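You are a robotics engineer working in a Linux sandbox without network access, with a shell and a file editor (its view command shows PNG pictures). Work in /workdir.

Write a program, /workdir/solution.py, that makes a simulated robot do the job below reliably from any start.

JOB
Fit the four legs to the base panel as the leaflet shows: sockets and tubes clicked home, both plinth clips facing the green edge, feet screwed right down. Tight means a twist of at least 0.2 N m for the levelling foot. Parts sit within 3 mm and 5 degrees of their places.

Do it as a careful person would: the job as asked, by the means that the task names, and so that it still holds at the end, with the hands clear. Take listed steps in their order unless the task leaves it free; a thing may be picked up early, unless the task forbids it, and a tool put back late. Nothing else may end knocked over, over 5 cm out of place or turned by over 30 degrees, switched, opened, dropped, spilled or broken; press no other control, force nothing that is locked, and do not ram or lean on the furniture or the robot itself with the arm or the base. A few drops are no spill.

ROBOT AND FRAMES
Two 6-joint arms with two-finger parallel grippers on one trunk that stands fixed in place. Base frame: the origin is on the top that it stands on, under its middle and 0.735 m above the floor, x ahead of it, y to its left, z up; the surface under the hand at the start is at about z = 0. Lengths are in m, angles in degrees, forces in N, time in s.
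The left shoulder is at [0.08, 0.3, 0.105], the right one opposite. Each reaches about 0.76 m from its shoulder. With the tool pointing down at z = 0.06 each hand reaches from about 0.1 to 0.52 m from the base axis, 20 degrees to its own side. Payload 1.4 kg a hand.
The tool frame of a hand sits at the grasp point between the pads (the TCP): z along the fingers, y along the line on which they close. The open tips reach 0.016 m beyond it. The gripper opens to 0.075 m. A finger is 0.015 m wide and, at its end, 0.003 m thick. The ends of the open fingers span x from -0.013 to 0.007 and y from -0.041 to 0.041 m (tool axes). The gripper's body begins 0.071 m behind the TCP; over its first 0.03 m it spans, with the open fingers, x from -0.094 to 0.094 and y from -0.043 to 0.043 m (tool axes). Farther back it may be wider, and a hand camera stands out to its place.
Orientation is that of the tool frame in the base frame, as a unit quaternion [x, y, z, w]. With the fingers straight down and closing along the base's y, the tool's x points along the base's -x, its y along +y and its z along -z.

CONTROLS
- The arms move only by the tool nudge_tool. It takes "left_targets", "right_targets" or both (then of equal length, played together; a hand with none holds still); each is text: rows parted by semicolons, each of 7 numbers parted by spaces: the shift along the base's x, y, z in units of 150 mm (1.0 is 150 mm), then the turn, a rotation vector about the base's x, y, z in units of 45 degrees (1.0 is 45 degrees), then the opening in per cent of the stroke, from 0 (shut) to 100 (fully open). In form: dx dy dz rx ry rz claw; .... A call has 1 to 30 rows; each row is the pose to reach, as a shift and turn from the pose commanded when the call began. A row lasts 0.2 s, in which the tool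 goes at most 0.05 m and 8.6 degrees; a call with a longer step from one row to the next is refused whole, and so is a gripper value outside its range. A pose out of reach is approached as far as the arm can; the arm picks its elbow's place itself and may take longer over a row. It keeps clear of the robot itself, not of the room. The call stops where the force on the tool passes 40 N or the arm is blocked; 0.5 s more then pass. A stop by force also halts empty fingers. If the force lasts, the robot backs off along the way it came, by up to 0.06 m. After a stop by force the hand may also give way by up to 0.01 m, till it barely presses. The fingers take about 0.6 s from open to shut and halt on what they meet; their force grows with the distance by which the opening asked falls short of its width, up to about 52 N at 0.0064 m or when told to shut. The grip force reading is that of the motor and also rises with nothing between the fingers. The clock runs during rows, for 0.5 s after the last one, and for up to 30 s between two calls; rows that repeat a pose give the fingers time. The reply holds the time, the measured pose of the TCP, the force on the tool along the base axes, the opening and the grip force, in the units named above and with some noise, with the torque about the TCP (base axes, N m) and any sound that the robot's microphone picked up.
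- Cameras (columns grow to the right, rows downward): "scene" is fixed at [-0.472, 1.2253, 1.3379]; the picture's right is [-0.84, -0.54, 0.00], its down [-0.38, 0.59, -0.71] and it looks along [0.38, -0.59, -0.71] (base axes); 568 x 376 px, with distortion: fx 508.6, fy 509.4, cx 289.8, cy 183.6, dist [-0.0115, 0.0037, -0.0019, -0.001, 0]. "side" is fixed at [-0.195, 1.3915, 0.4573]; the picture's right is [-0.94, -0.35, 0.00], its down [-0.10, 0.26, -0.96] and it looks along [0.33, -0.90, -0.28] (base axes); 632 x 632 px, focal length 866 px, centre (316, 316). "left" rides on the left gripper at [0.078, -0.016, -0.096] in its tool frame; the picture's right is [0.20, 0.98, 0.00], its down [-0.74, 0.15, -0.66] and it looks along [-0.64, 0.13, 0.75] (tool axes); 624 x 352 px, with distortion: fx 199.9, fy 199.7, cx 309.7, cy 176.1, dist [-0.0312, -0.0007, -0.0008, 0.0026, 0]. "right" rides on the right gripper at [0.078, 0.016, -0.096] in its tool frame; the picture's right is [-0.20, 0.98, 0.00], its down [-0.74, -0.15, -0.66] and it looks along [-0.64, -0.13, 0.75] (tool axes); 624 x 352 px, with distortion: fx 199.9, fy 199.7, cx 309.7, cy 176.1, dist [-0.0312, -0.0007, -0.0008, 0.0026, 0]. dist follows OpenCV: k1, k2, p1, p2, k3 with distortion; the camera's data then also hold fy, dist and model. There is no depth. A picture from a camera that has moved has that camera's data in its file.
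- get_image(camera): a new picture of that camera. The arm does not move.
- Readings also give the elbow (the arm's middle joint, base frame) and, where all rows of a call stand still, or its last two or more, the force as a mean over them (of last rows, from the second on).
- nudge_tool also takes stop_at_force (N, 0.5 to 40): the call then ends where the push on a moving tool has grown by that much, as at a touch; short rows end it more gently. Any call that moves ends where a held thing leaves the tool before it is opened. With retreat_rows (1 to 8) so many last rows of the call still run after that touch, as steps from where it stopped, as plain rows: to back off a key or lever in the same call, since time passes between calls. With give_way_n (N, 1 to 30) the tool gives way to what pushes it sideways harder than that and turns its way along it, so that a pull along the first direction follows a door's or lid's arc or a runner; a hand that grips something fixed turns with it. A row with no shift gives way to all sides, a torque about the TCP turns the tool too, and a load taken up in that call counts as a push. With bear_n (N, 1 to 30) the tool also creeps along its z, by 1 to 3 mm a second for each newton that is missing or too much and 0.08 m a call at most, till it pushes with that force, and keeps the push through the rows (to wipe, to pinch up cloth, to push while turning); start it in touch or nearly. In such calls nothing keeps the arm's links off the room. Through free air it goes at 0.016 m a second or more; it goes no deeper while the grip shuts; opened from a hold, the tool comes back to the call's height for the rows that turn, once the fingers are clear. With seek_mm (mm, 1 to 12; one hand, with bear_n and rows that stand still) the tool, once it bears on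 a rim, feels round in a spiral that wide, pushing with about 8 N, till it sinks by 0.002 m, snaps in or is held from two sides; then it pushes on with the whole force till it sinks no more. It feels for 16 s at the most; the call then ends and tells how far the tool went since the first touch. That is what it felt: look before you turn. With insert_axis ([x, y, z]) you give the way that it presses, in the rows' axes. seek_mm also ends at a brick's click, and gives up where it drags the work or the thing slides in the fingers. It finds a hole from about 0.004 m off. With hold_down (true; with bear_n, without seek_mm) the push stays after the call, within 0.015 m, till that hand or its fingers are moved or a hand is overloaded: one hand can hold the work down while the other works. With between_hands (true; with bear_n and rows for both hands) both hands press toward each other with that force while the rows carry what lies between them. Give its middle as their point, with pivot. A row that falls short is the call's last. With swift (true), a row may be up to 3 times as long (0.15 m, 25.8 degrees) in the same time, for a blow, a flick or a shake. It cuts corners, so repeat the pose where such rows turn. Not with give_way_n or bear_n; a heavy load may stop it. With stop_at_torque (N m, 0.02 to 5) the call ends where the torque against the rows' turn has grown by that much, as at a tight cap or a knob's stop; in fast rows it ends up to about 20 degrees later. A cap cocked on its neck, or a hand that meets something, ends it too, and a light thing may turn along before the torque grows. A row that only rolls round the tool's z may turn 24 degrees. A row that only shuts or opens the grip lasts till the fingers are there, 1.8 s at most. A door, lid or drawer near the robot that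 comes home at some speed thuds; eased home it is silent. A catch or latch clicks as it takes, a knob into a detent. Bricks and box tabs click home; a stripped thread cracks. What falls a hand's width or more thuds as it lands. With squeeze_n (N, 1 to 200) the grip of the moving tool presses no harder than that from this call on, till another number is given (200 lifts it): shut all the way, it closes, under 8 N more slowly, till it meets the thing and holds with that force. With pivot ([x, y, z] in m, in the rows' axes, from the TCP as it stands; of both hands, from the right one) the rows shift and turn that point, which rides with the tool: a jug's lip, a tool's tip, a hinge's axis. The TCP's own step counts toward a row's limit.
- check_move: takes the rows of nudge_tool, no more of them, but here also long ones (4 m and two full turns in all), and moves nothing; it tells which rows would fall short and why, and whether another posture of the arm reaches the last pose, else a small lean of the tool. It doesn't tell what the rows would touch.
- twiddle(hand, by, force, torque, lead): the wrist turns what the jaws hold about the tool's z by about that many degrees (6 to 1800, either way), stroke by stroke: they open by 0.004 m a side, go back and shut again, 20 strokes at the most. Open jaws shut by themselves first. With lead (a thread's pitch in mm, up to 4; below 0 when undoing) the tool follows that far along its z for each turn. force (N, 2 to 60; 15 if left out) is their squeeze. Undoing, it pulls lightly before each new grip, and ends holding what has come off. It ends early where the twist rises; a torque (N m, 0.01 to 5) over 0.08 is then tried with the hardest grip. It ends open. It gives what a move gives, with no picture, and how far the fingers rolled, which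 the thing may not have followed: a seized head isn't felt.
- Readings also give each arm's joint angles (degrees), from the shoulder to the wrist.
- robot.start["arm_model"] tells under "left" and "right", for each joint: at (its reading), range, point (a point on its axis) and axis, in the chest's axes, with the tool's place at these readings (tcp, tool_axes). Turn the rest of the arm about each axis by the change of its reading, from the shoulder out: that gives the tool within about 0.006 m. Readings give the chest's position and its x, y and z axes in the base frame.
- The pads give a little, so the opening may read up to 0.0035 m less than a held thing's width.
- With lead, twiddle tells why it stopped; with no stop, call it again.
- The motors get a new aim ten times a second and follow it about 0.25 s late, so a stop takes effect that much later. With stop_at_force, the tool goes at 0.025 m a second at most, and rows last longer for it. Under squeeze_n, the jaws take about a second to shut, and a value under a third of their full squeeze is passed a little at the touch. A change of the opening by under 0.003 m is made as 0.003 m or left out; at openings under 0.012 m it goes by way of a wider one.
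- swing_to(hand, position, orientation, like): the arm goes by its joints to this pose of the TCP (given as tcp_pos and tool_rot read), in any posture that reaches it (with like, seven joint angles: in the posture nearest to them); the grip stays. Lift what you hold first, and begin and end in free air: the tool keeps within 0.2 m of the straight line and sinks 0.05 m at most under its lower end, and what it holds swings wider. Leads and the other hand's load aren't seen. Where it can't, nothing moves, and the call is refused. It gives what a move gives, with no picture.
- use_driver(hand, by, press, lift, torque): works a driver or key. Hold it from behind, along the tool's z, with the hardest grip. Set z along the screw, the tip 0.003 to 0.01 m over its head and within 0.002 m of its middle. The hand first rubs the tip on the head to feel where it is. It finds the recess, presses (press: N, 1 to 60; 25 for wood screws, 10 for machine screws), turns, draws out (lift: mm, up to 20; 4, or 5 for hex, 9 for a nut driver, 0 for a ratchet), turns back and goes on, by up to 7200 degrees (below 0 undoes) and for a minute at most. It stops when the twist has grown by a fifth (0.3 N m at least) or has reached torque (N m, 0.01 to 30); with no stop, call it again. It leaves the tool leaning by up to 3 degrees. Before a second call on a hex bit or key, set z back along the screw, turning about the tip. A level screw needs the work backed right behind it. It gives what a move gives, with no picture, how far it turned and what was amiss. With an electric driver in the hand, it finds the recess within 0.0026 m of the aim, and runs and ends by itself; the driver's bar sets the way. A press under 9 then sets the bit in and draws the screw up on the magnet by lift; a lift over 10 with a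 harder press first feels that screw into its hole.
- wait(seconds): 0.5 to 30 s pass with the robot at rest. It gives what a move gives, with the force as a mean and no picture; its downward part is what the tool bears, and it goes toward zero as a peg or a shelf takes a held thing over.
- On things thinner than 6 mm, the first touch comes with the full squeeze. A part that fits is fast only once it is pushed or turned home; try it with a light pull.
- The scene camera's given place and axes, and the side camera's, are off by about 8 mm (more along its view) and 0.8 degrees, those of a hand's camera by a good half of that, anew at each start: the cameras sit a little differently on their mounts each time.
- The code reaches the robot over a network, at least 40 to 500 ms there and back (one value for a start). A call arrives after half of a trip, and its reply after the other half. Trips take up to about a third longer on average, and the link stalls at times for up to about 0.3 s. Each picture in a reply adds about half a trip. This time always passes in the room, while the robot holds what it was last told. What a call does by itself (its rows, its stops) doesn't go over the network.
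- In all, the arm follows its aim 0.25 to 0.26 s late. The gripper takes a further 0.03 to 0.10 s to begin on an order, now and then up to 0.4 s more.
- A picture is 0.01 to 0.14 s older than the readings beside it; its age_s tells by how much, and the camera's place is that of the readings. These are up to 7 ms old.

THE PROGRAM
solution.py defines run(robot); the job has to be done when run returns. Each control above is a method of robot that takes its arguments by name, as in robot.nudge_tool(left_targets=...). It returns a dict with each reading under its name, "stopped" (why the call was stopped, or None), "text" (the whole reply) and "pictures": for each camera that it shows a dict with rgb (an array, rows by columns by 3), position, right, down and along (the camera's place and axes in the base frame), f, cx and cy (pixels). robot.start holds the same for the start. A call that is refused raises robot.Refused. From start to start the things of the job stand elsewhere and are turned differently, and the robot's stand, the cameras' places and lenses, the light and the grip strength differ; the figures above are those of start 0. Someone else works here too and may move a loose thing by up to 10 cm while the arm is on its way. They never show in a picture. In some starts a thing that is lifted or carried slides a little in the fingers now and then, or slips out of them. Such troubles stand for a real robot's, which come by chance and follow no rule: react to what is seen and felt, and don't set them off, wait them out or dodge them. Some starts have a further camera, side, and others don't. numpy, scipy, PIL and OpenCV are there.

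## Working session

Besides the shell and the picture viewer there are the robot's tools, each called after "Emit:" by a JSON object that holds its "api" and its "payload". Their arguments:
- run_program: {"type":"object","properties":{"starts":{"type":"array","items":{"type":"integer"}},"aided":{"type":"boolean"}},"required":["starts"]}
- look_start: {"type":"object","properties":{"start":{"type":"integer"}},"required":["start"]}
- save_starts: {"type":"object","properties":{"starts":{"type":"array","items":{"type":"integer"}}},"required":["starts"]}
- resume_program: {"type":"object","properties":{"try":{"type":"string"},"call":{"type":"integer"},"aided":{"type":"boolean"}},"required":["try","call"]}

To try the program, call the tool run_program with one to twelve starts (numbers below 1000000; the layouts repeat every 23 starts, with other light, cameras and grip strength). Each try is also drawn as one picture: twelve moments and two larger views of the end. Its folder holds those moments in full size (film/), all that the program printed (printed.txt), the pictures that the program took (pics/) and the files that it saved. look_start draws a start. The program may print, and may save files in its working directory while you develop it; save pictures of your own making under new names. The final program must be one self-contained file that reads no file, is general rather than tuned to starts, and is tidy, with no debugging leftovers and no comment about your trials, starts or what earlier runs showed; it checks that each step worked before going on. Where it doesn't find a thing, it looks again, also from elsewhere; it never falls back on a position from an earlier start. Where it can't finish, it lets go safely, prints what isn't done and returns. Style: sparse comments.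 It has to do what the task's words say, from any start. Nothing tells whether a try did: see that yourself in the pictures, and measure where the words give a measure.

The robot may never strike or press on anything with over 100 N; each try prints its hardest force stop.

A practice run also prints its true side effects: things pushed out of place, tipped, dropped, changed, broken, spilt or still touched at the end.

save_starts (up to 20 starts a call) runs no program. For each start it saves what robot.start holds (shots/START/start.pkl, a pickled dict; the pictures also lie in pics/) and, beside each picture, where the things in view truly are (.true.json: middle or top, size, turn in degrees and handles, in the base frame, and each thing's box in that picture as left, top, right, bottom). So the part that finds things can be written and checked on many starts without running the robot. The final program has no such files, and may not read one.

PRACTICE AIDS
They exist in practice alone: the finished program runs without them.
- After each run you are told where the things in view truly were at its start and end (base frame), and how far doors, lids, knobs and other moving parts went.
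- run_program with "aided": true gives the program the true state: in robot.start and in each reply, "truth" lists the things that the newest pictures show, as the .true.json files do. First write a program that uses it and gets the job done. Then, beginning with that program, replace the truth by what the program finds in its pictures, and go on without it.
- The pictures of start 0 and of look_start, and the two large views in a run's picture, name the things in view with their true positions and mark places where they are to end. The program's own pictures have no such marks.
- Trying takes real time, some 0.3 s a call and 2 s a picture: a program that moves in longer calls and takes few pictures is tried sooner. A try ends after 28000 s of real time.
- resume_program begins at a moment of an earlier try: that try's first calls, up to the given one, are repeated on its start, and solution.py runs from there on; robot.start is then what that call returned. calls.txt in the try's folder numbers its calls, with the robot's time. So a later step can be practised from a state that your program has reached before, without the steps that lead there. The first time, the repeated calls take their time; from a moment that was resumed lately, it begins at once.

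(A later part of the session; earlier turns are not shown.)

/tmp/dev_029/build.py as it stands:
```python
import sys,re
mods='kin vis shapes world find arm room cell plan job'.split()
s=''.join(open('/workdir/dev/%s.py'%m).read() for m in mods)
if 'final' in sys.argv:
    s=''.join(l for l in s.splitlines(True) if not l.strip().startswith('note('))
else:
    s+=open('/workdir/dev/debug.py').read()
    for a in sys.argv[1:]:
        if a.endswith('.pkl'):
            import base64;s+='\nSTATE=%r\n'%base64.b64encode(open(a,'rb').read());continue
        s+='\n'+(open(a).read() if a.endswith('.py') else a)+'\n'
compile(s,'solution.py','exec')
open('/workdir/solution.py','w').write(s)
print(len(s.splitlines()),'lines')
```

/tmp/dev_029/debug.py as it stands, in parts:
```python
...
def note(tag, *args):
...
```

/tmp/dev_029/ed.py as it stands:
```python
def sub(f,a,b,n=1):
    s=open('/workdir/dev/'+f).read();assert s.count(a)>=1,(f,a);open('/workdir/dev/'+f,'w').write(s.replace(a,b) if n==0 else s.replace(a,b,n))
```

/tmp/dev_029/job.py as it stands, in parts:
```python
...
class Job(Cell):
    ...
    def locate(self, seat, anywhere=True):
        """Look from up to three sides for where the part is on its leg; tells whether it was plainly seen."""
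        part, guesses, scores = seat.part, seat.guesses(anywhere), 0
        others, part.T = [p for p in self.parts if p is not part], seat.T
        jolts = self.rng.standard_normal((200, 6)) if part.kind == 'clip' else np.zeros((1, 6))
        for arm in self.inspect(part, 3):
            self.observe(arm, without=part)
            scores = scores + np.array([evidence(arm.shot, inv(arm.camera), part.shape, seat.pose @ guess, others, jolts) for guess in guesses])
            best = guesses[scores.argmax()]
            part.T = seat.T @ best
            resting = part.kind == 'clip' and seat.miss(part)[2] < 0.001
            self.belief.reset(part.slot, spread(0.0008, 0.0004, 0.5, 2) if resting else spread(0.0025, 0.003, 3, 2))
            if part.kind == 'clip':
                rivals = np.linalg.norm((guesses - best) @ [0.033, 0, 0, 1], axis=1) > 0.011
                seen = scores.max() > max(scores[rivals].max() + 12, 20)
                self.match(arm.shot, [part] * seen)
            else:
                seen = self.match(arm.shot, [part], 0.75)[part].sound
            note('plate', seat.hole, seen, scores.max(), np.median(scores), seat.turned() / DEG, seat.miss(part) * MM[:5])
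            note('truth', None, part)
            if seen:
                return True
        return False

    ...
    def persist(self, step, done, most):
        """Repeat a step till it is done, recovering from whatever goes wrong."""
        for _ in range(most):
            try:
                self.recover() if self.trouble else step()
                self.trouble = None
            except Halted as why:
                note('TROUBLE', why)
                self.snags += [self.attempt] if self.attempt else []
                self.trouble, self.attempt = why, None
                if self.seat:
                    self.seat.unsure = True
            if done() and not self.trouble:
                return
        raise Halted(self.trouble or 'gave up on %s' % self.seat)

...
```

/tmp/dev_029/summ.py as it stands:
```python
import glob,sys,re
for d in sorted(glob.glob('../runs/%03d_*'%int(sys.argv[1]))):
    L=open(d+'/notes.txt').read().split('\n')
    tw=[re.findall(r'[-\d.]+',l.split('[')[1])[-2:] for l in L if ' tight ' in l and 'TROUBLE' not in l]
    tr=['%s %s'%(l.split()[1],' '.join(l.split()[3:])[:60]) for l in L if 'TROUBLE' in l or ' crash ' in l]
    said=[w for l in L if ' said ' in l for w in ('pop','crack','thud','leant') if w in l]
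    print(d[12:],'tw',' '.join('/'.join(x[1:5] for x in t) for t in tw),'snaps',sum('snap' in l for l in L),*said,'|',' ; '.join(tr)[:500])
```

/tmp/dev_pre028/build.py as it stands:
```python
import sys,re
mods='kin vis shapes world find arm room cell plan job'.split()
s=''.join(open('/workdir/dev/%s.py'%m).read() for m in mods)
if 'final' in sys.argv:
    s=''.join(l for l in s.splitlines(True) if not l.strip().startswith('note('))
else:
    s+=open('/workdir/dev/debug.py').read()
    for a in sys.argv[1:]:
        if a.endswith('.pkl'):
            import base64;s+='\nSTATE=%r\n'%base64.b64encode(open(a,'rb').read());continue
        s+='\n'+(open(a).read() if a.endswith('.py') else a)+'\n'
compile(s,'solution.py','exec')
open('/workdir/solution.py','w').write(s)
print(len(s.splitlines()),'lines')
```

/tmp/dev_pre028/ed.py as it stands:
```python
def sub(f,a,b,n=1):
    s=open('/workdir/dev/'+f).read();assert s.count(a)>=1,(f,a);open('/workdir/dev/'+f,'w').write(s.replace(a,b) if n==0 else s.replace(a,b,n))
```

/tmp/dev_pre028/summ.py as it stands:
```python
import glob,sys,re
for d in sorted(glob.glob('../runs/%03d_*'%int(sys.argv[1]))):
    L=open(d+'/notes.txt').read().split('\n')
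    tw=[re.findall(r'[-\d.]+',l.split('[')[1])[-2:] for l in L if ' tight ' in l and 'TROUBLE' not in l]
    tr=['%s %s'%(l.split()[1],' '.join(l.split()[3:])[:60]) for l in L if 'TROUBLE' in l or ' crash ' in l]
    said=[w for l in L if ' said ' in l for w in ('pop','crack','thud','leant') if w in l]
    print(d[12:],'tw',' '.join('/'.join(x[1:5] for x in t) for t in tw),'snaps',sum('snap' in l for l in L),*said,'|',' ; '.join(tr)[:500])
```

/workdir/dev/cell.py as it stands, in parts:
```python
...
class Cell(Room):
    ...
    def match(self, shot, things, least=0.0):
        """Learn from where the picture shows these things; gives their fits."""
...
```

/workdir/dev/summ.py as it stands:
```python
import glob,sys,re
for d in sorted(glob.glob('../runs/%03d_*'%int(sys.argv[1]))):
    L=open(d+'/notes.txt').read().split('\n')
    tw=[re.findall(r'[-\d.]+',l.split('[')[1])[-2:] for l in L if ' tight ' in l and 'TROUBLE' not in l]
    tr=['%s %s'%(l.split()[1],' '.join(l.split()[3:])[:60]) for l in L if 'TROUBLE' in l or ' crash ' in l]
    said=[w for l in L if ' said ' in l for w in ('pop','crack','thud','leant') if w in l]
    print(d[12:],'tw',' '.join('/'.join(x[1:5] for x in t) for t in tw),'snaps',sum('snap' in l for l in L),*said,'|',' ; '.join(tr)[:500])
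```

Emit:
{"api": "run_program", "payload": {"starts": [111,112,113,114,115,116,117,118,119,120,121,123], "aided": false}}

```text
start 111: the program ran to its end; ended at 1209 s after 785 calls; force stops 0; side effects: none; picture: runs/029_start111/film.png
truly, at the start (base frame, m): plinth clip middle [0.454, 0.536, 0.009], turned -130.0 degrees; plinth clip middle [0.55, -0.245, 0.009], turned 125.0 degrees; leg socket middle [0.184, 0.357, 0.028], turned -77.0 degrees; leg tube middle [0.235, 0.453, 0.054], turned -89.0 degrees; levelling foot middle [0.301, 0.592, 0.021], turned -57.0 degrees; leg socket middle [0.293, -0.023, 0.028], turned -105.0 degrees; leg tube middle [0.185, -0.137, 0.017], turned -72.0 degrees; levelling foot middle [0.506, -0.112, 0.021], turned 16.0 degrees; leg socket middle [0.4, 0.37, 0.022], turned 39.0 degrees; leg tube middle [0.439, 0.471, 0.017], turned -8.0 degrees; levelling foot middle [0.596, 0.482, 0.021], turned -118.0 degrees; leg socket middle [0.382, -0.046, 0.028], turned -105.0 degrees; leg tube middle [0.295, -0.184, 0.054], turned -53.0 degrees; levelling foot middle [0.421, -0.244, 0.021], turned -74.0 degrees; face plate middle [0.44, -0.375, 0.022], turned -90.0 degrees; plate rest middle [0.36, -0.375, 0.009], turned -90.0 degrees
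truly, at the end (base frame, m): plinth clip middle [0.267, 0.25, 0.059], turned -90.0 degrees; plinth clip middle [0.273, 0.086, 0.059], turned -172.0 degrees; leg socket middle [0.275, 0.25, 0.028], turned -156.0 degrees; leg tube middle [0.274, 0.08, 0.077], turned 104.0 degrees; levelling foot middle [0.301, 0.592, 0.021], turned -57.0 degrees; leg socket middle [0.274, 0.08, 0.028], turned -173.0 degrees; leg tube middle [0.454, 0.08, 0.077], turned 164.0 degrees; levelling foot middle [0.506, -0.112, 0.021], turned 16.0 degrees; leg socket middle [0.455, 0.25, 0.028], turned 21.0 degrees; leg tube middle [0.275, 0.25, 0.077], turned 92.0 degrees; levelling foot middle [0.596, 0.482, 0.021], turned -118.0 degrees; leg socket middle [0.454, 0.08, 0.028], turned -40.0 degrees; leg tube middle [0.455, 0.25, 0.077], turned 51.0 degrees; levelling foot middle [0.274, 0.08, 0.122], turned -57.0 degrees; socket block middle [0.338, -0.034, 0.009], turned -105.0 degrees; base panel middle [0.365, 0.165, 0.009], turned -90.0 degrees
, in <lambda>
    self.persist(lambda: self.face_clip(seat), lambda: seat.done, 6)
                         ~~~~~~~~~~~~~~^^^^^^
  File "solution.py", line 1997, in face_clip
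    seen = self.locate(seat, False)
  File "solution.py", line 1864, in locate
    self.match(arm.shot, [part] * seen)
                         ~~~~~~~^~~~~~
TypeError: can't multiply sequence by non-int of type 'numpy.bool'

start 112: the program ran to its end; ended at 1134 s after 722 calls; force stops 0; side effects: none; picture: runs/029_start112/film.png
truly, at the start (base frame, m): plinth clip middle [0.528, 0.53, 0.009], turned -14.0 degrees; plinth clip middle [0.51, -0.248, 0.009], turned -65.0 degrees; leg socket middle [0.133, 0.402, 0.022], turned -18.0 degrees; leg tube middle [0.18, 0.516, 0.017], turned -32.0 degrees; levelling foot middle [0.385, 0.485, 0.021], turned 166.0 degrees; leg socket middle [0.124, 0.055, 0.022], turned -112.0 degrees; leg tube middle [0.261, -0.15, 0.017], turned 138.0 degrees; levelling foot middle [0.61, -0.113, 0.021], turned 58.0 degrees; leg socket middle [0.444, 0.39, 0.028], turned -89.0 degrees; leg tube middle [0.282, 0.538, 0.017], turned 91.0 degrees; levelling foot middle [0.405, 0.606, 0.021], turned 161.0 degrees; leg socket middle [0.385, -0.026, 0.028], turned -91.0 degrees; leg tube middle [0.384, -0.176, 0.017], turned -52.0 degrees; levelling foot middle [0.286, -0.248, 0.021], turned -177.0 degrees; face plate middle [0.44, -0.375, 0.022], turned -90.0 degrees; plate rest middle [0.36, -0.375, 0.009], turned -90.0 degrees
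truly, at the end (base frame, m): plinth clip middle [0.268, 0.251, 0.059], turned -90.0 degrees; plinth clip middle [0.278, 0.087, 0.059], turned 154.0 degrees; leg socket middle [0.275, 0.081, 0.028], turned 138.0 degrees; leg tube middle [0.275, 0.251, 0.077], turned -144.0 degrees; levelling foot middle [0.385, 0.485, 0.021], turned 166.0 degrees; leg socket middle [0.275, 0.251, 0.028], turned -49.0 degrees; leg tube middle [0.455, 0.25, 0.077], turned 99.0 degrees; levelling foot middle [0.61, -0.113, 0.021], turned 58.0 degrees; leg socket middle [0.455, 0.25, 0.028], turned -113.0 degrees; leg tube middle [0.275, 0.081, 0.077], turned 76.0 degrees; levelling foot middle [0.405, 0.606, 0.021], turned 161.0 degrees; leg socket middle [0.455, 0.08, 0.028], turned -121.0 degrees; leg tube middle [0.455, 0.08, 0.077], turned -80.0 degrees; levelling foot middle [0.275, 0.081, 0.122], turned 147.0 degrees; socket block middle [0.338, -0.025, 0.009], turned -91.0 degrees; base panel middle [0.365, 0.166, 0.009], turned -90.0 degrees
, in <lambda>
    self.persist(lambda: self.face_clip(seat), lambda: seat.done, 6)
                         ~~~~~~~~~~~~~~^^^^^^
  File "solution.py", line 1997, in face_clip
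    seen = self.locate(seat, False)
  File "solution.py", line 1864, in locate
    self.match(arm.shot, [part] * seen)
                         ~~~~~~~^~~~~~
TypeError: can't multiply sequence by non-int of type 'numpy.bool'

start 113: the program ran to its end; ended at 1292 s after 740 calls; force stops 0; side effects: none; picture: runs/029_start113/film.png
truly, at the start (base frame, m): plinth clip middle [0.374, 0.617, 0.009], turned -123.0 degrees; plinth clip middle [0.65, -0.194, 0.009], turned -74.0 degrees; leg socket middle [0.261, 0.366, 0.022], turned 140.0 degrees; leg tube middle [0.106, 0.501, 0.017], turned -4.0 degrees; levelling foot middle [0.16, 0.379, 0.021], turned 47.0 degrees; leg socket middle [0.167, -0.075, 0.022], turned -13.0 degrees; leg tube middle [0.155, -0.154, 0.017], turned -15.0 degrees; levelling foot middle [0.561, -0.127, 0.021], turned 98.0 degrees; leg socket middle [0.409, 0.384, 0.028], turned -82.0 degrees; leg tube middle [0.326, 0.513, 0.017], turned 34.0 degrees; levelling foot middle [0.467, 0.478, 0.021], turned -158.0 degrees; leg socket middle [0.315, -0.026, 0.028], turned -78.0 degrees; leg tube middle [0.303, -0.203, 0.017], turned -38.0 degrees; levelling foot middle [0.448, -0.117, 0.021], turned -167.0 degrees; face plate middle [0.44, -0.375, 0.022], turned -90.0 degrees; plate rest middle [0.36, -0.375, 0.009], turned -90.0 degrees
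truly, at the end (base frame, m): plinth clip middle [0.267, 0.25, 0.059], turned -89.0 degrees; plinth clip middle [0.274, 0.086, 0.059], turned -179.0 degrees; leg socket middle [0.275, 0.25, 0.028], turned 137.0 degrees; leg tube middle [0.455, 0.25, 0.077], turned -121.0 degrees; levelling foot middle [0.16, 0.379, 0.021], turned 47.0 degrees; leg socket middle [0.275, 0.08, 0.028], turned -160.0 degrees; leg tube middle [0.275, 0.08, 0.077], turned -138.0 degrees; levelling foot middle [0.275, 0.08, 0.122], turned 118.0 degrees; leg socket middle [0.455, 0.08, 0.028], turned -74.0 degrees; leg tube middle [0.275, 0.25, 0.077], turned 124.0 degrees; levelling foot middle [0.467, 0.478, 0.021], turned -158.0 degrees; leg socket middle [0.455, 0.25, 0.028], turned -37.0 degrees; leg tube middle [0.455, 0.08, 0.077], turned -79.0 degrees; levelling foot middle [0.448, -0.117, 0.021], turned -167.0 degrees; socket block middle [0.27, -0.036, 0.009], turned -78.0 degrees; base panel middle [0.365, 0.165, 0.009], turned -90.0 degrees
, in <lambda>
    self.persist(lambda: self.face_clip(seat), lambda: seat.done, 6)
                         ~~~~~~~~~~~~~~^^^^^^
  File "solution.py", line 1997, in face_clip
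    seen = self.locate(seat, False)
  File "solution.py", line 1864, in locate
    self.match(arm.shot, [part] * seen)
                         ~~~~~~~^~~~~~
TypeError: can't multiply sequence by non-int of type 'numpy.bool'

start 114: the program ran to its end; ended at 1216 s after 757 calls; force stops 0; side effects: none; picture: runs/029_start114/film.png
truly, at the start (base frame, m): plinth clip middle [0.525, 0.4, 0.009], turned -89.0 degrees; plinth clip middle [0.558, -0.257, 0.009], turned -39.0 degrees; leg socket middle [0.144, 0.332, 0.022], turned -81.0 degrees; leg tube middle [0.265, 0.397, 0.017], turned -56.0 degrees; levelling foot middle [0.469, 0.308, 0.021], turned 101.0 degrees; leg socket middle [0.114, 0.015, 0.022], turned -99.0 degrees; leg tube middle [0.187, -0.241, 0.017], turned -114.0 degrees; levelling foot middle [0.408, -0.239, 0.021], turned -113.0 degrees; leg socket middle [0.274, 0.255, 0.028], turned -112.0 degrees; leg tube middle [0.394, 0.374, 0.017], turned 171.0 degrees; levelling foot middle [0.177, 0.457, 0.021], turned 157.0 degrees; leg socket middle [0.438, -0.133, 0.022], turned -87.0 degrees; leg tube middle [0.287, -0.291, 0.017], turned -127.0 degrees; levelling foot middle [0.462, -0.346, 0.021], turned -53.0 degrees; socket block middle [0.231, 0.272, 0.009], turned -112.0 degrees; socket block middle [0.336, -0.142, 0.009], turned -87.0 degrees
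truly, at the end (base frame, m): plinth clip middle [0.267, 0.15, 0.059], turned -90.0 degrees; plinth clip middle [0.275, -0.013, 0.059], turned 170.0 degrees; leg socket middle [0.275, 0.15, 0.028], turned -104.0 degrees; leg tube middle [0.455, 0.15, 0.077], turned 109.0 degrees; levelling foot middle [0.469, 0.308, 0.021], turned 101.0 degrees; leg socket middle [0.275, -0.02, 0.028], turned 152.0 degrees; leg tube middle [0.275, -0.02, 0.077], turned -153.0 degrees; levelling foot middle [0.408, -0.239, 0.021], turned -113.0 degrees; leg socket middle [0.455, 0.15, 0.028], turned -109.0 degrees; leg tube middle [0.275, 0.15, 0.077], turned 80.0 degrees; levelling foot middle [0.177, 0.457, 0.021], turned 157.0 degrees; leg socket middle [0.455, -0.02, 0.028], turned -117.0 degrees; leg tube middle [0.455, -0.02, 0.077], turned 140.0 degrees; levelling foot middle [0.275, -0.02, 0.122], turned -38.0 degrees; socket block middle [0.336, -0.142, 0.009], turned -87.0 degrees; base panel middle [0.365, 0.065, 0.009], turned -90.0 degrees
, in <lambda>
    self.persist(lambda: self.face_clip(seat), lambda: seat.done, 6)
                         ~~~~~~~~~~~~~~^^^^^^
  File "solution.py", line 1997, in face_clip
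    seen = self.locate(seat, False)
  File "solution.py", line 1864, in locate
    self.match(arm.shot, [part] * seen)
                         ~~~~~~~^~~~~~
TypeError: can't multiply sequence by non-int of type 'numpy.bool'

start 115: the program ran to its end; ended at 1264 s after 789 calls; force stops 0; side effects: none; picture: runs/029_start115/film.png
truly, at the start (base frame, m): plinth clip middle [0.351, 0.487, 0.009], turned -33.0 degrees; plinth clip middle [0.627, -0.196, 0.009], turned 88.0 degrees; leg socket middle [0.166, 0.35, 0.022], turned 145.0 degrees; leg tube middle [0.216, 0.5, 0.054], turned -90.0 degrees; levelling foot middle [0.465, 0.459, 0.021], turned -166.0 degrees; leg socket middle [0.297, -0.042, 0.028], turned -81.0 degrees; leg tube middle [0.158, -0.148, 0.017], turned -139.0 degrees; levelling foot middle [0.428, -0.16, 0.021], turned 67.0 degrees; leg socket middle [0.312, 0.351, 0.028], turned -87.0 degrees; leg tube middle [0.281, 0.477, 0.017], turned -89.0 degrees; levelling foot middle [0.307, 0.617, 0.021], turned 45.0 degrees; leg socket middle [0.388, -0.028, 0.028], turned -81.0 degrees; leg tube middle [0.342, -0.229, 0.017], turned 179.0 degrees; levelling foot middle [0.15, -0.044, 0.021], turned 121.0 degrees; face plate middle [0.44, -0.375, 0.022], turned -90.0 degrees; plate rest middle [0.36, -0.375, 0.009], turned -90.0 degrees
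truly, at the end (base frame, m): plinth clip middle [0.276, 0.086, 0.059], turned 164.0 degrees; plinth clip middle [0.268, 0.25, 0.059], turned -90.0 degrees; leg socket middle [0.454, 0.079, 0.028], turned -56.0 degrees; leg tube middle [0.455, 0.249, 0.077], turned -158.0 degrees; levelling foot middle [0.465, 0.459, 0.021], turned -166.0 degrees; leg socket middle [0.275, 0.25, 0.028], turned -35.0 degrees; leg tube middle [0.275, 0.25, 0.077], turned 115.0 degrees; levelling foot middle [0.274, 0.08, 0.122], turned 34.0 degrees; leg socket middle [0.455, 0.249, 0.028], turned -111.0 degrees; leg tube middle [0.274, 0.08, 0.077], turned 94.0 degrees; levelling foot middle [0.307, 0.617, 0.021], turned 45.0 degrees; leg socket middle [0.274, 0.08, 0.028], turned -160.0 degrees; leg tube middle [0.454, 0.079, 0.077], turned 164.0 degrees; levelling foot middle [0.15, -0.044, 0.021], turned 121.0 degrees; socket block middle [0.342, -0.035, 0.009], turned -81.0 degrees; base panel middle [0.365, 0.165, 0.009], turned -90.0 degrees
, in <lambda>
    self.persist(lambda: self.face_clip(seat), lambda: seat.done, 6)
                         ~~~~~~~~~~~~~~^^^^^^
  File "solution.py", line 1997, in face_clip
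    seen = self.locate(seat, False)
  File "solution.py", line 1864, in locate
    self.match(arm.shot, [part] * seen)
                         ~~~~~~~^~~~~~
TypeError: can't multiply sequence by non-int of type 'numpy.bool'

start 116: the program ran to its end; ended at 1314 s after 780 calls; force stops 0; side effects: none; picture: runs/029_start116/film.png
truly, at the start (base frame, m): plinth clip middle [0.394, 0.508, 0.009], turned 115.0 degrees; plinth clip middle [0.574, -0.153, 0.009], turned 131.0 degrees; leg socket middle [0.153, 0.336, 0.022], turned -83.0 degrees; leg tube middle [0.151, 0.47, 0.017], turned -66.0 degrees; levelling foot middle [0.481, 0.347, 0.021], turned -159.0 degrees; leg socket middle [0.086, 0.061, 0.022], turned 82.0 degrees; leg tube middle [0.168, -0.192, 0.017], turned -10.0 degrees; levelling foot middle [0.407, -0.252, 0.021], turned -100.0 degrees; leg socket middle [0.391, 0.391, 0.028], turned -90.0 degrees; leg tube middle [0.302, 0.499, 0.017], turned -66.0 degrees; levelling foot middle [0.619, 0.436, 0.021], turned 129.0 degrees; leg socket middle [0.282, -0.132, 0.022], turned 89.0 degrees; leg tube middle [0.395, -0.138, 0.017], turned -151.0 degrees; levelling foot middle [0.568, -0.238, 0.021], turned -97.0 degrees; face plate middle [0.44, -0.375, 0.022], turned -90.0 degrees; plate rest middle [0.36, -0.375, 0.009], turned -90.0 degrees
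truly, at the end (base frame, m): plinth clip middle [0.275, 0.086, 0.059], turned 179.0 degrees; plinth clip middle [0.267, 0.249, 0.059], turned -89.0 degrees; leg socket middle [0.275, 0.25, 0.028], turned -53.0 degrees; leg tube middle [0.455, 0.25, 0.077], turned 98.0 degrees; levelling foot middle [0.481, 0.347, 0.021], turned -159.0 degrees; leg socket middle [0.455, 0.08, 0.028], turned 104.0 degrees; leg tube middle [0.275, 0.08, 0.077], turned -144.0 degrees; levelling foot middle [0.275, 0.08, 0.122], turned -76.0 degrees; leg socket middle [0.455, 0.25, 0.028], turned -111.0 degrees; leg tube middle [0.275, 0.25, 0.077], turned 111.0 degrees; levelling foot middle [0.619, 0.436, 0.021], turned 129.0 degrees; leg socket middle [0.275, 0.08, 0.028], turned 18.0 degrees; leg tube middle [0.455, 0.08, 0.077], turned 161.0 degrees; levelling foot middle [0.568, -0.238, 0.021], turned -97.0 degrees; socket block middle [0.31, -0.057, 0.009], turned -90.0 degrees; base panel middle [0.365, 0.165, 0.009], turned -90.0 degrees
, in <lambda>
    self.persist(lambda: self.face_clip(seat), lambda: seat.done, 6)
                         ~~~~~~~~~~~~~~^^^^^^
  File "solution.py", line 1997, in face_clip
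    seen = self.locate(seat, False)
  File "solution.py", line 1864, in locate
    self.match(arm.shot, [part] * seen)
                         ~~~~~~~^~~~~~
TypeError: can't multiply sequence by non-int of type 'numpy.bool'

start 117: the program ran to its end; ended at 979 s after 688 calls; force stops 0; side effects: none; picture: runs/029_start117/film.png
truly, at the start (base frame, m): plinth clip middle [0.411, 0.32, 0.009], turned 180.0 degrees; plinth clip middle [0.451, -0.159, 0.009], turned -134.0 degrees; leg socket middle [0.101, 0.655, 0.022], turned -150.0 degrees; leg tube middle [0.247, 0.506, 0.017], turned -81.0 degrees; levelling foot middle [0.417, 0.542, 0.021], turned -34.0 degrees; leg socket middle [0.227, -0.071, 0.028], turned -99.0 degrees; leg tube middle [0.084, -0.113, 0.017], turned 32.0 degrees; levelling foot middle [0.492, -0.282, 0.021], turned 171.0 degrees; leg socket middle [0.344, 0.352, 0.022], turned -75.0 degrees; leg tube middle [0.329, 0.525, 0.017], turned -46.0 degrees; levelling foot middle [0.537, 0.547, 0.021], turned 10.0 degrees; leg socket middle [0.377, -0.078, 0.022], turned 95.0 degrees; leg tube middle [0.173, -0.238, 0.017], turned 44.0 degrees; levelling foot middle [0.334, -0.218, 0.021], turned 31.0 degrees; face plate middle [0.39, -0.425, 0.022], turned -90.0 degrees; socket block middle [0.242, 0.307, 0.009], turned -84.0 degrees
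truly, at the end (base frame, m): plinth clip middle [0.218, 0.2, 0.059], turned -89.0 degrees; plinth clip middle [0.228, 0.035, 0.059], turned 152.0 degrees; leg socket middle [0.405, 0.03, 0.028], turned 88.0 degrees; leg tube middle [0.404, 0.2, 0.077], turned 89.0 degrees; levelling foot middle [0.417, 0.542, 0.021], turned -34.0 degrees; leg socket middle [0.404, 0.2, 0.028], turned -36.0 degrees; leg tube middle [0.405, 0.03, 0.077], turned -82.0 degrees; levelling foot middle [0.225, 0.03, 0.122], turned 164.0 degrees; leg socket middle [0.224, 0.2, 0.028], turned -154.0 degrees; leg tube middle [0.225, 0.03, 0.077], turned -55.0 degrees; levelling foot middle [0.537, 0.547, 0.021], turned 10.0 degrees; leg socket middle [0.225, 0.03, 0.028], turned -20.0 degrees; leg tube middle [0.224, 0.2, 0.077], turned -46.0 degrees; levelling foot middle [0.334, -0.218, 0.021], turned 31.0 degrees; socket block middle [0.272, -0.079, 0.009], turned -100.0 degrees; grid yoke middle [0.185, -0.425, 0.022], turned -90.0 degrees
, in <lambda>
    self.persist(lambda: self.face_clip(seat), lambda: seat.done, 6)
                         ~~~~~~~~~~~~~~^^^^^^
  File "solution.py", line 1997, in face_clip
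    seen = self.locate(seat, False)
  File "solution.py", line 1864, in locate
    self.match(arm.shot, [part] * seen)
                         ~~~~~~~^~~~~~
TypeError: can't multiply sequence by non-int of type 'numpy.bool'

start 118: the program ran to its end; ended at 1138 s after 778 calls; force stops 0; side effects: none; picture: runs/029_start118/film.png
truly, at the start (base frame, m): plinth clip middle [0.389, 0.453, 0.009], turned -23.0 degrees; plinth clip middle [0.529, -0.314, 0.009], turned 160.0 degrees; leg socket middle [0.141, 0.195, 0.022], turned 0.0 degrees; leg tube middle [0.218, 0.447, 0.017], turned -133.0 degrees; levelling foot middle [0.556, 0.361, 0.021], turned -87.0 degrees; leg socket middle [0.128, -0.126, 0.022], turned -27.0 degrees; leg tube middle [0.23, -0.34, 0.017], turned -93.0 degrees; levelling foot middle [0.459, -0.194, 0.021], turned 78.0 degrees; leg socket middle [0.412, 0.276, 0.028], turned -94.0 degrees; leg tube middle [0.352, 0.367, 0.017], turned 3.0 degrees; levelling foot middle [0.665, 0.381, 0.021], turned 33.0 degrees; leg socket middle [0.334, -0.21, 0.022], turned -101.0 degrees; leg tube middle [0.418, -0.301, 0.017], turned -92.0 degrees; levelling foot middle [0.542, -0.217, 0.021], turned 96.0 degrees; square cream tile middle [0.249, 0.654, 0.009], turned 0.0 degrees; long green tile middle [0.14, 0.654, 0.009], turned 0.0 degrees
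truly, at the end (base frame, m): plinth clip middle [0.267, 0.15, 0.059], turned -90.0 degrees; plinth clip middle [0.276, -0.014, 0.059], turned 166.0 degrees; leg socket middle [0.275, 0.15, 0.028], turned -18.0 degrees; leg tube middle [0.274, 0.15, 0.077], turned 19.0 degrees; levelling foot middle [0.556, 0.361, 0.021], turned -87.0 degrees; leg socket middle [0.275, -0.021, 0.028], turned -1.0 degrees; leg tube middle [0.275, -0.021, 0.077], turned 75.0 degrees; levelling foot middle [0.275, -0.021, 0.122], turned 79.0 degrees; leg socket middle [0.455, 0.15, 0.028], turned -91.0 degrees; leg tube middle [0.455, 0.15, 0.077], turned 92.0 degrees; levelling foot middle [0.665, 0.381, 0.021], turned 33.0 degrees; leg socket middle [0.455, -0.02, 0.028], turned -124.0 degrees; leg tube middle [0.455, -0.02, 0.077], turned -101.0 degrees; levelling foot middle [0.542, -0.217, 0.021], turned 96.0 degrees; socket block middle [0.234, -0.156, 0.009], turned -110.0 degrees; base panel middle [0.365, 0.065, 0.009], turned -90.0 degrees
, in <lambda>
    self.persist(lambda: self.face_clip(seat), lambda: seat.done, 6)
                         ~~~~~~~~~~~~~~^^^^^^
  File "solution.py", line 1997, in face_clip
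    seen = self.locate(seat, False)
  File "solution.py", line 1864, in locate
    self.match(arm.shot, [part] * seen)
                         ~~~~~~~^~~~~~
TypeError: can't multiply sequence by non-int of type 'numpy.bool'

start 119: the program ran to its end; ended at 1076 s after 717 calls; force stops 0; side effects: none; picture: runs/029_start119/film.png
truly, at the start (base frame, m): plinth clip middle [0.602, 0.44, 0.009], turned 82.0 degrees; plinth clip middle [0.458, -0.167, 0.009], turned 20.0 degrees; leg socket middle [0.227, 0.351, 0.022], turned -28.0 degrees; leg tube middle [0.244, 0.535, 0.017], turned -169.0 degrees; levelling foot middle [0.579, 0.569, 0.021], turned 139.0 degrees; leg socket middle [0.104, 0.011, 0.022], turned 102.0 degrees; leg tube middle [0.19, -0.174, 0.017], turned 129.0 degrees; levelling foot middle [0.449, -0.06, 0.021], turned -143.0 degrees; leg socket middle [0.376, 0.373, 0.028], turned -82.0 degrees; leg tube middle [0.371, 0.444, 0.017], turned 180.0 degrees; levelling foot middle [0.39, 0.54, 0.021], turned -23.0 degrees; leg socket middle [0.346, -0.107, 0.022], turned 19.0 degrees; leg tube middle [0.355, -0.224, 0.017], turned 118.0 degrees; levelling foot middle [0.569, -0.12, 0.021], turned -31.0 degrees; face plate middle [0.44, -0.375, 0.022], turned -90.0 degrees; plate rest middle [0.36, -0.375, 0.009], turned -90.0 degrees
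truly, at the end (base frame, m): plinth clip middle [0.267, 0.25, 0.059], turned -88.0 degrees; plinth clip middle [0.274, 0.087, 0.059], turned -178.0 degrees; leg socket middle [0.275, 0.25, 0.028], turned -85.0 degrees; leg tube middle [0.455, 0.08, 0.077], turned -139.0 degrees; levelling foot middle [0.579, 0.569, 0.021], turned 139.0 degrees; leg socket middle [0.455, 0.08, 0.028], turned 149.0 degrees; leg tube middle [0.455, 0.25, 0.077], turned 99.0 degrees; levelling foot middle [0.449, -0.06, 0.021], turned -143.0 degrees; leg socket middle [0.455, 0.25, 0.028], turned -101.0 degrees; leg tube middle [0.275, 0.25, 0.077], turned 109.0 degrees; levelling foot middle [0.39, 0.54, 0.021], turned -23.0 degrees; leg socket middle [0.275, 0.08, 0.028], turned -101.0 degrees; leg tube middle [0.275, 0.08, 0.077], turned 121.0 degrees; levelling foot middle [0.275, 0.08, 0.122], turned -12.0 degrees; socket block middle [0.297, -0.046, 0.009], turned -90.0 degrees; base panel middle [0.365, 0.165, 0.009], turned -90.0 degrees
, in <lambda>
    self.persist(lambda: self.face_clip(seat), lambda: seat.done, 6)
                         ~~~~~~~~~~~~~~^^^^^^
  File "solution.py", line 1997, in face_clip
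    seen = self.locate(seat, False)
  File "solution.py", line 1864, in locate
    self.match(arm.shot, [part] * seen)
                         ~~~~~~~^~~~~~
TypeError: can't multiply sequence by non-int of type 'numpy.bool'

start 120: the program ran to its end; ended at 1027 s after 714 calls; force stops 0; side effects: none; picture: runs/029_start120/film.png
truly, at the start (base frame, m): plinth clip middle [0.444, 0.475, 0.009], turned 90.0 degrees; plinth clip middle [0.569, -0.129, 0.009], turned -6.0 degrees; leg socket middle [0.175, 0.428, 0.022], turned -154.0 degrees; leg tube middle [0.303, 0.468, 0.017], turned -30.0 degrees; levelling foot middle [0.511, 0.61, 0.021], turned 72.0 degrees; leg socket middle [0.192, -0.043, 0.028], turned -94.0 degrees; leg tube middle [0.245, -0.13, 0.017], turned -42.0 degrees; levelling foot middle [0.116, -0.149, 0.021], turned -15.0 degrees; leg socket middle [0.441, 0.373, 0.022], turned 116.0 degrees; leg tube middle [0.364, 0.595, 0.017], turned -58.0 degrees; levelling foot middle [0.235, 0.568, 0.021], turned 2.0 degrees; leg socket middle [0.284, -0.049, 0.028], turned -94.0 degrees; leg tube middle [0.413, -0.188, 0.017], turned 157.0 degrees; levelling foot middle [0.43, -0.083, 0.021], turned 147.0 degrees; face plate middle [0.44, -0.375, 0.022], turned -90.0 degrees; plate rest middle [0.36, -0.375, 0.009], turned -90.0 degrees
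truly, at the end (base frame, m): plinth clip middle [0.267, 0.25, 0.059], turned -90.0 degrees; plinth clip middle [0.276, 0.087, 0.059], turned 164.0 degrees; leg socket middle [0.275, 0.251, 0.028], turned 115.0 degrees; leg tube middle [0.275, 0.251, 0.077], turned -148.0 degrees; levelling foot middle [0.511, 0.61, 0.021], turned 72.0 degrees; leg socket middle [0.274, 0.081, 0.028], turned -169.0 degrees; leg tube middle [0.275, 0.081, 0.077], turned -159.0 degrees; levelling foot middle [0.116, -0.149, 0.021], turned -15.0 degrees; leg socket middle [0.455, 0.25, 0.028], turned 92.0 degrees; leg tube middle [0.455, 0.25, 0.077], turned 111.0 degrees; levelling foot middle [0.275, 0.081, 0.122], turned -148.0 degrees; leg socket middle [0.454, 0.08, 0.028], turned -52.0 degrees; leg tube middle [0.454, 0.08, 0.077], turned 160.0 degrees; levelling foot middle [0.43, -0.083, 0.021], turned 147.0 degrees; socket block middle [0.238, -0.046, 0.009], turned -94.0 degrees; base panel middle [0.365, 0.165, 0.009], turned -90.0 degrees
, in <lambda>
    self.persist(lambda: self.face_clip(seat), lambda: seat.done, 6)
                         ~~~~~~~~~~~~~~^^^^^^
  File "solution.py", line 1997, in face_clip
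    seen = self.locate(seat, False)
  File "solution.py", line 1864, in locate
    self.match(arm.shot, [part] * seen)
                         ~~~~~~~^~~~~~
TypeError: can't multiply sequence by non-int of type 'numpy.bool'

start 121: the program ran to its end; ended at 1541 s after 886 calls; force stops 0; side effects: none; picture: runs/029_start121/film.png
truly, at the start (base frame, m): plinth clip middle [0.476, 0.587, 0.009], turned 143.0 degrees; plinth clip middle [0.544, -0.154, 0.009], turned -67.0 degrees; leg socket middle [0.152, 0.328, 0.022], turned -82.0 degrees; leg tube middle [0.168, 0.534, 0.017], turned 82.0 degrees; levelling foot middle [0.449, 0.41, 0.021], turned 113.0 degrees; leg socket middle [0.154, -0.06, 0.022], turned 81.0 degrees; leg tube middle [0.246, -0.2, 0.017], turned 13.0 degrees; levelling foot middle [0.455, -0.066, 0.021], turned 68.0 degrees; leg socket middle [0.349, 0.377, 0.028], turned -91.0 degrees; leg tube middle [0.295, 0.565, 0.017], turned 139.0 degrees; levelling foot middle [0.595, 0.516, 0.021], turned 168.0 degrees; leg socket middle [0.317, -0.04, 0.028], turned -83.0 degrees; leg tube middle [0.361, -0.173, 0.017], turned 129.0 degrees; levelling foot middle [0.453, -0.245, 0.021], turned 177.0 degrees; face plate middle [0.44, -0.375, 0.022], turned -90.0 degrees; plate rest middle [0.36, -0.375, 0.009], turned -90.0 degrees
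truly, at the end (base frame, m): plinth clip middle [0.268, 0.249, 0.059], turned -90.0 degrees; plinth clip middle [0.276, 0.087, 0.059], turned 168.0 degrees; leg socket middle [0.275, 0.25, 0.028], turned -61.0 degrees; leg tube middle [0.275, 0.08, 0.077], turned 76.0 degrees; levelling foot middle [0.486, 0.453, 0.021], turned 114.0 degrees; leg socket middle [0.275, 0.08, 0.028], turned -48.0 degrees; leg tube middle [0.455, 0.079, 0.077], turned -108.0 degrees; levelling foot middle [0.455, -0.066, 0.021], turned 68.0 degrees; leg socket middle [0.455, 0.249, 0.028], turned -107.0 degrees; leg tube middle [0.455, 0.249, 0.077], turned -132.0 degrees; levelling foot middle [0.595, 0.516, 0.021], turned 168.0 degrees; leg socket middle [0.455, 0.079, 0.028], turned -49.0 degrees; leg tube middle [0.275, 0.25, 0.077], turned 108.0 degrees; levelling foot middle [0.275, 0.08, 0.122], turned 171.0 degrees; socket block middle [0.271, -0.046, 0.009], turned -83.0 degrees; base panel middle [0.365, 0.165, 0.009], turned -90.0 degrees
, in <lambda>
    self.persist(lambda: self.face_clip(seat), lambda: seat.done, 6)
                         ~~~~~~~~~~~~~~^^^^^^
  File "solution.py", line 1997, in face_clip
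    seen = self.locate(seat, False)
  File "solution.py", line 1864, in locate
    self.match(arm.shot, [part] * seen)
                         ~~~~~~~^~~~~~
TypeError: can't multiply sequence by non-int of type 'numpy.bool'

start 123: the program ran to its end; ended at 1544 s after 984 calls; force stops 0; side effects: none; picture: runs/029_start123/film.png
truly, at the start (base frame, m): plinth clip middle [0.507, 0.518, 0.009], turned -117.0 degrees; plinth clip middle [0.579, -0.142, 0.009], turned 76.0 degrees; leg socket middle [0.125, 0.391, 0.022], turned 81.0 degrees; leg tube middle [0.177, 0.568, 0.017], turned 103.0 degrees; levelling foot middle [0.46, 0.397, 0.021], turned 152.0 degrees; leg socket middle [0.205, -0.062, 0.028], turned -80.0 degrees; leg tube middle [0.234, -0.181, 0.054], turned -103.0 degrees; levelling foot middle [0.478, -0.246, 0.021], turned 71.0 degrees; leg socket middle [0.263, 0.356, 0.028], turned -104.0 degrees; leg tube middle [0.365, 0.459, 0.017], turned -90.0 degrees; levelling foot middle [0.413, 0.596, 0.021], turned -5.0 degrees; leg socket middle [0.295, -0.047, 0.028], turned -80.0 degrees; leg tube middle [0.379, -0.194, 0.017], turned -121.0 degrees; levelling foot middle [0.435, -0.054, 0.021], turned 131.0 degrees; face plate middle [0.44, -0.375, 0.022], turned -90.0 degrees; plate rest middle [0.36, -0.375, 0.009], turned -90.0 degrees
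truly, at the end (base frame, m): plinth clip middle [0.268, 0.25, 0.059], turned -90.0 degrees; plinth clip middle [0.272, 0.087, 0.059], turned -168.0 degrees; leg socket middle [0.275, 0.25, 0.028], turned 112.0 degrees; leg tube middle [0.455, 0.25, 0.077], turned 109.0 degrees; levelling foot middle [0.46, 0.397, 0.021], turned 152.0 degrees; leg socket middle [0.274, 0.08, 0.028], turned -132.0 degrees; leg tube middle [0.454, 0.08, 0.077], turned -137.0 degrees; levelling foot middle [0.487, -0.245, 0.021], turned 80.0 degrees; leg socket middle [0.454, 0.08, 0.028], turned -137.0 degrees; leg tube middle [0.275, 0.25, 0.077], turned 117.0 degrees; levelling foot middle [0.274, 0.08, 0.122], turned 180.0 degrees; leg socket middle [0.455, 0.25, 0.028], turned -24.0 degrees; leg tube middle [0.274, 0.08, 0.077], turned -150.0 degrees; levelling foot middle [0.435, -0.054, 0.021], turned 131.0 degrees; socket block middle [0.25, -0.054, 0.009], turned -81.0 degrees; base panel middle [0.365, 0.165, 0.009], turned -90.0 degrees
, in <lambda>
    self.persist(lambda: self.face_clip(seat), lambda: seat.done, 6)
                         ~~~~~~~~~~~~~~^^^^^^
  File "solution.py", line 1997, in face_clip
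    seen = self.locate(seat, False)
  File "solution.py", line 1864, in locate
    self.match(arm.shot, [part] * seen)
                         ~~~~~~~^~~~~~
TypeError: can't multiply sequence by non-int of type 'numpy.bool'
```

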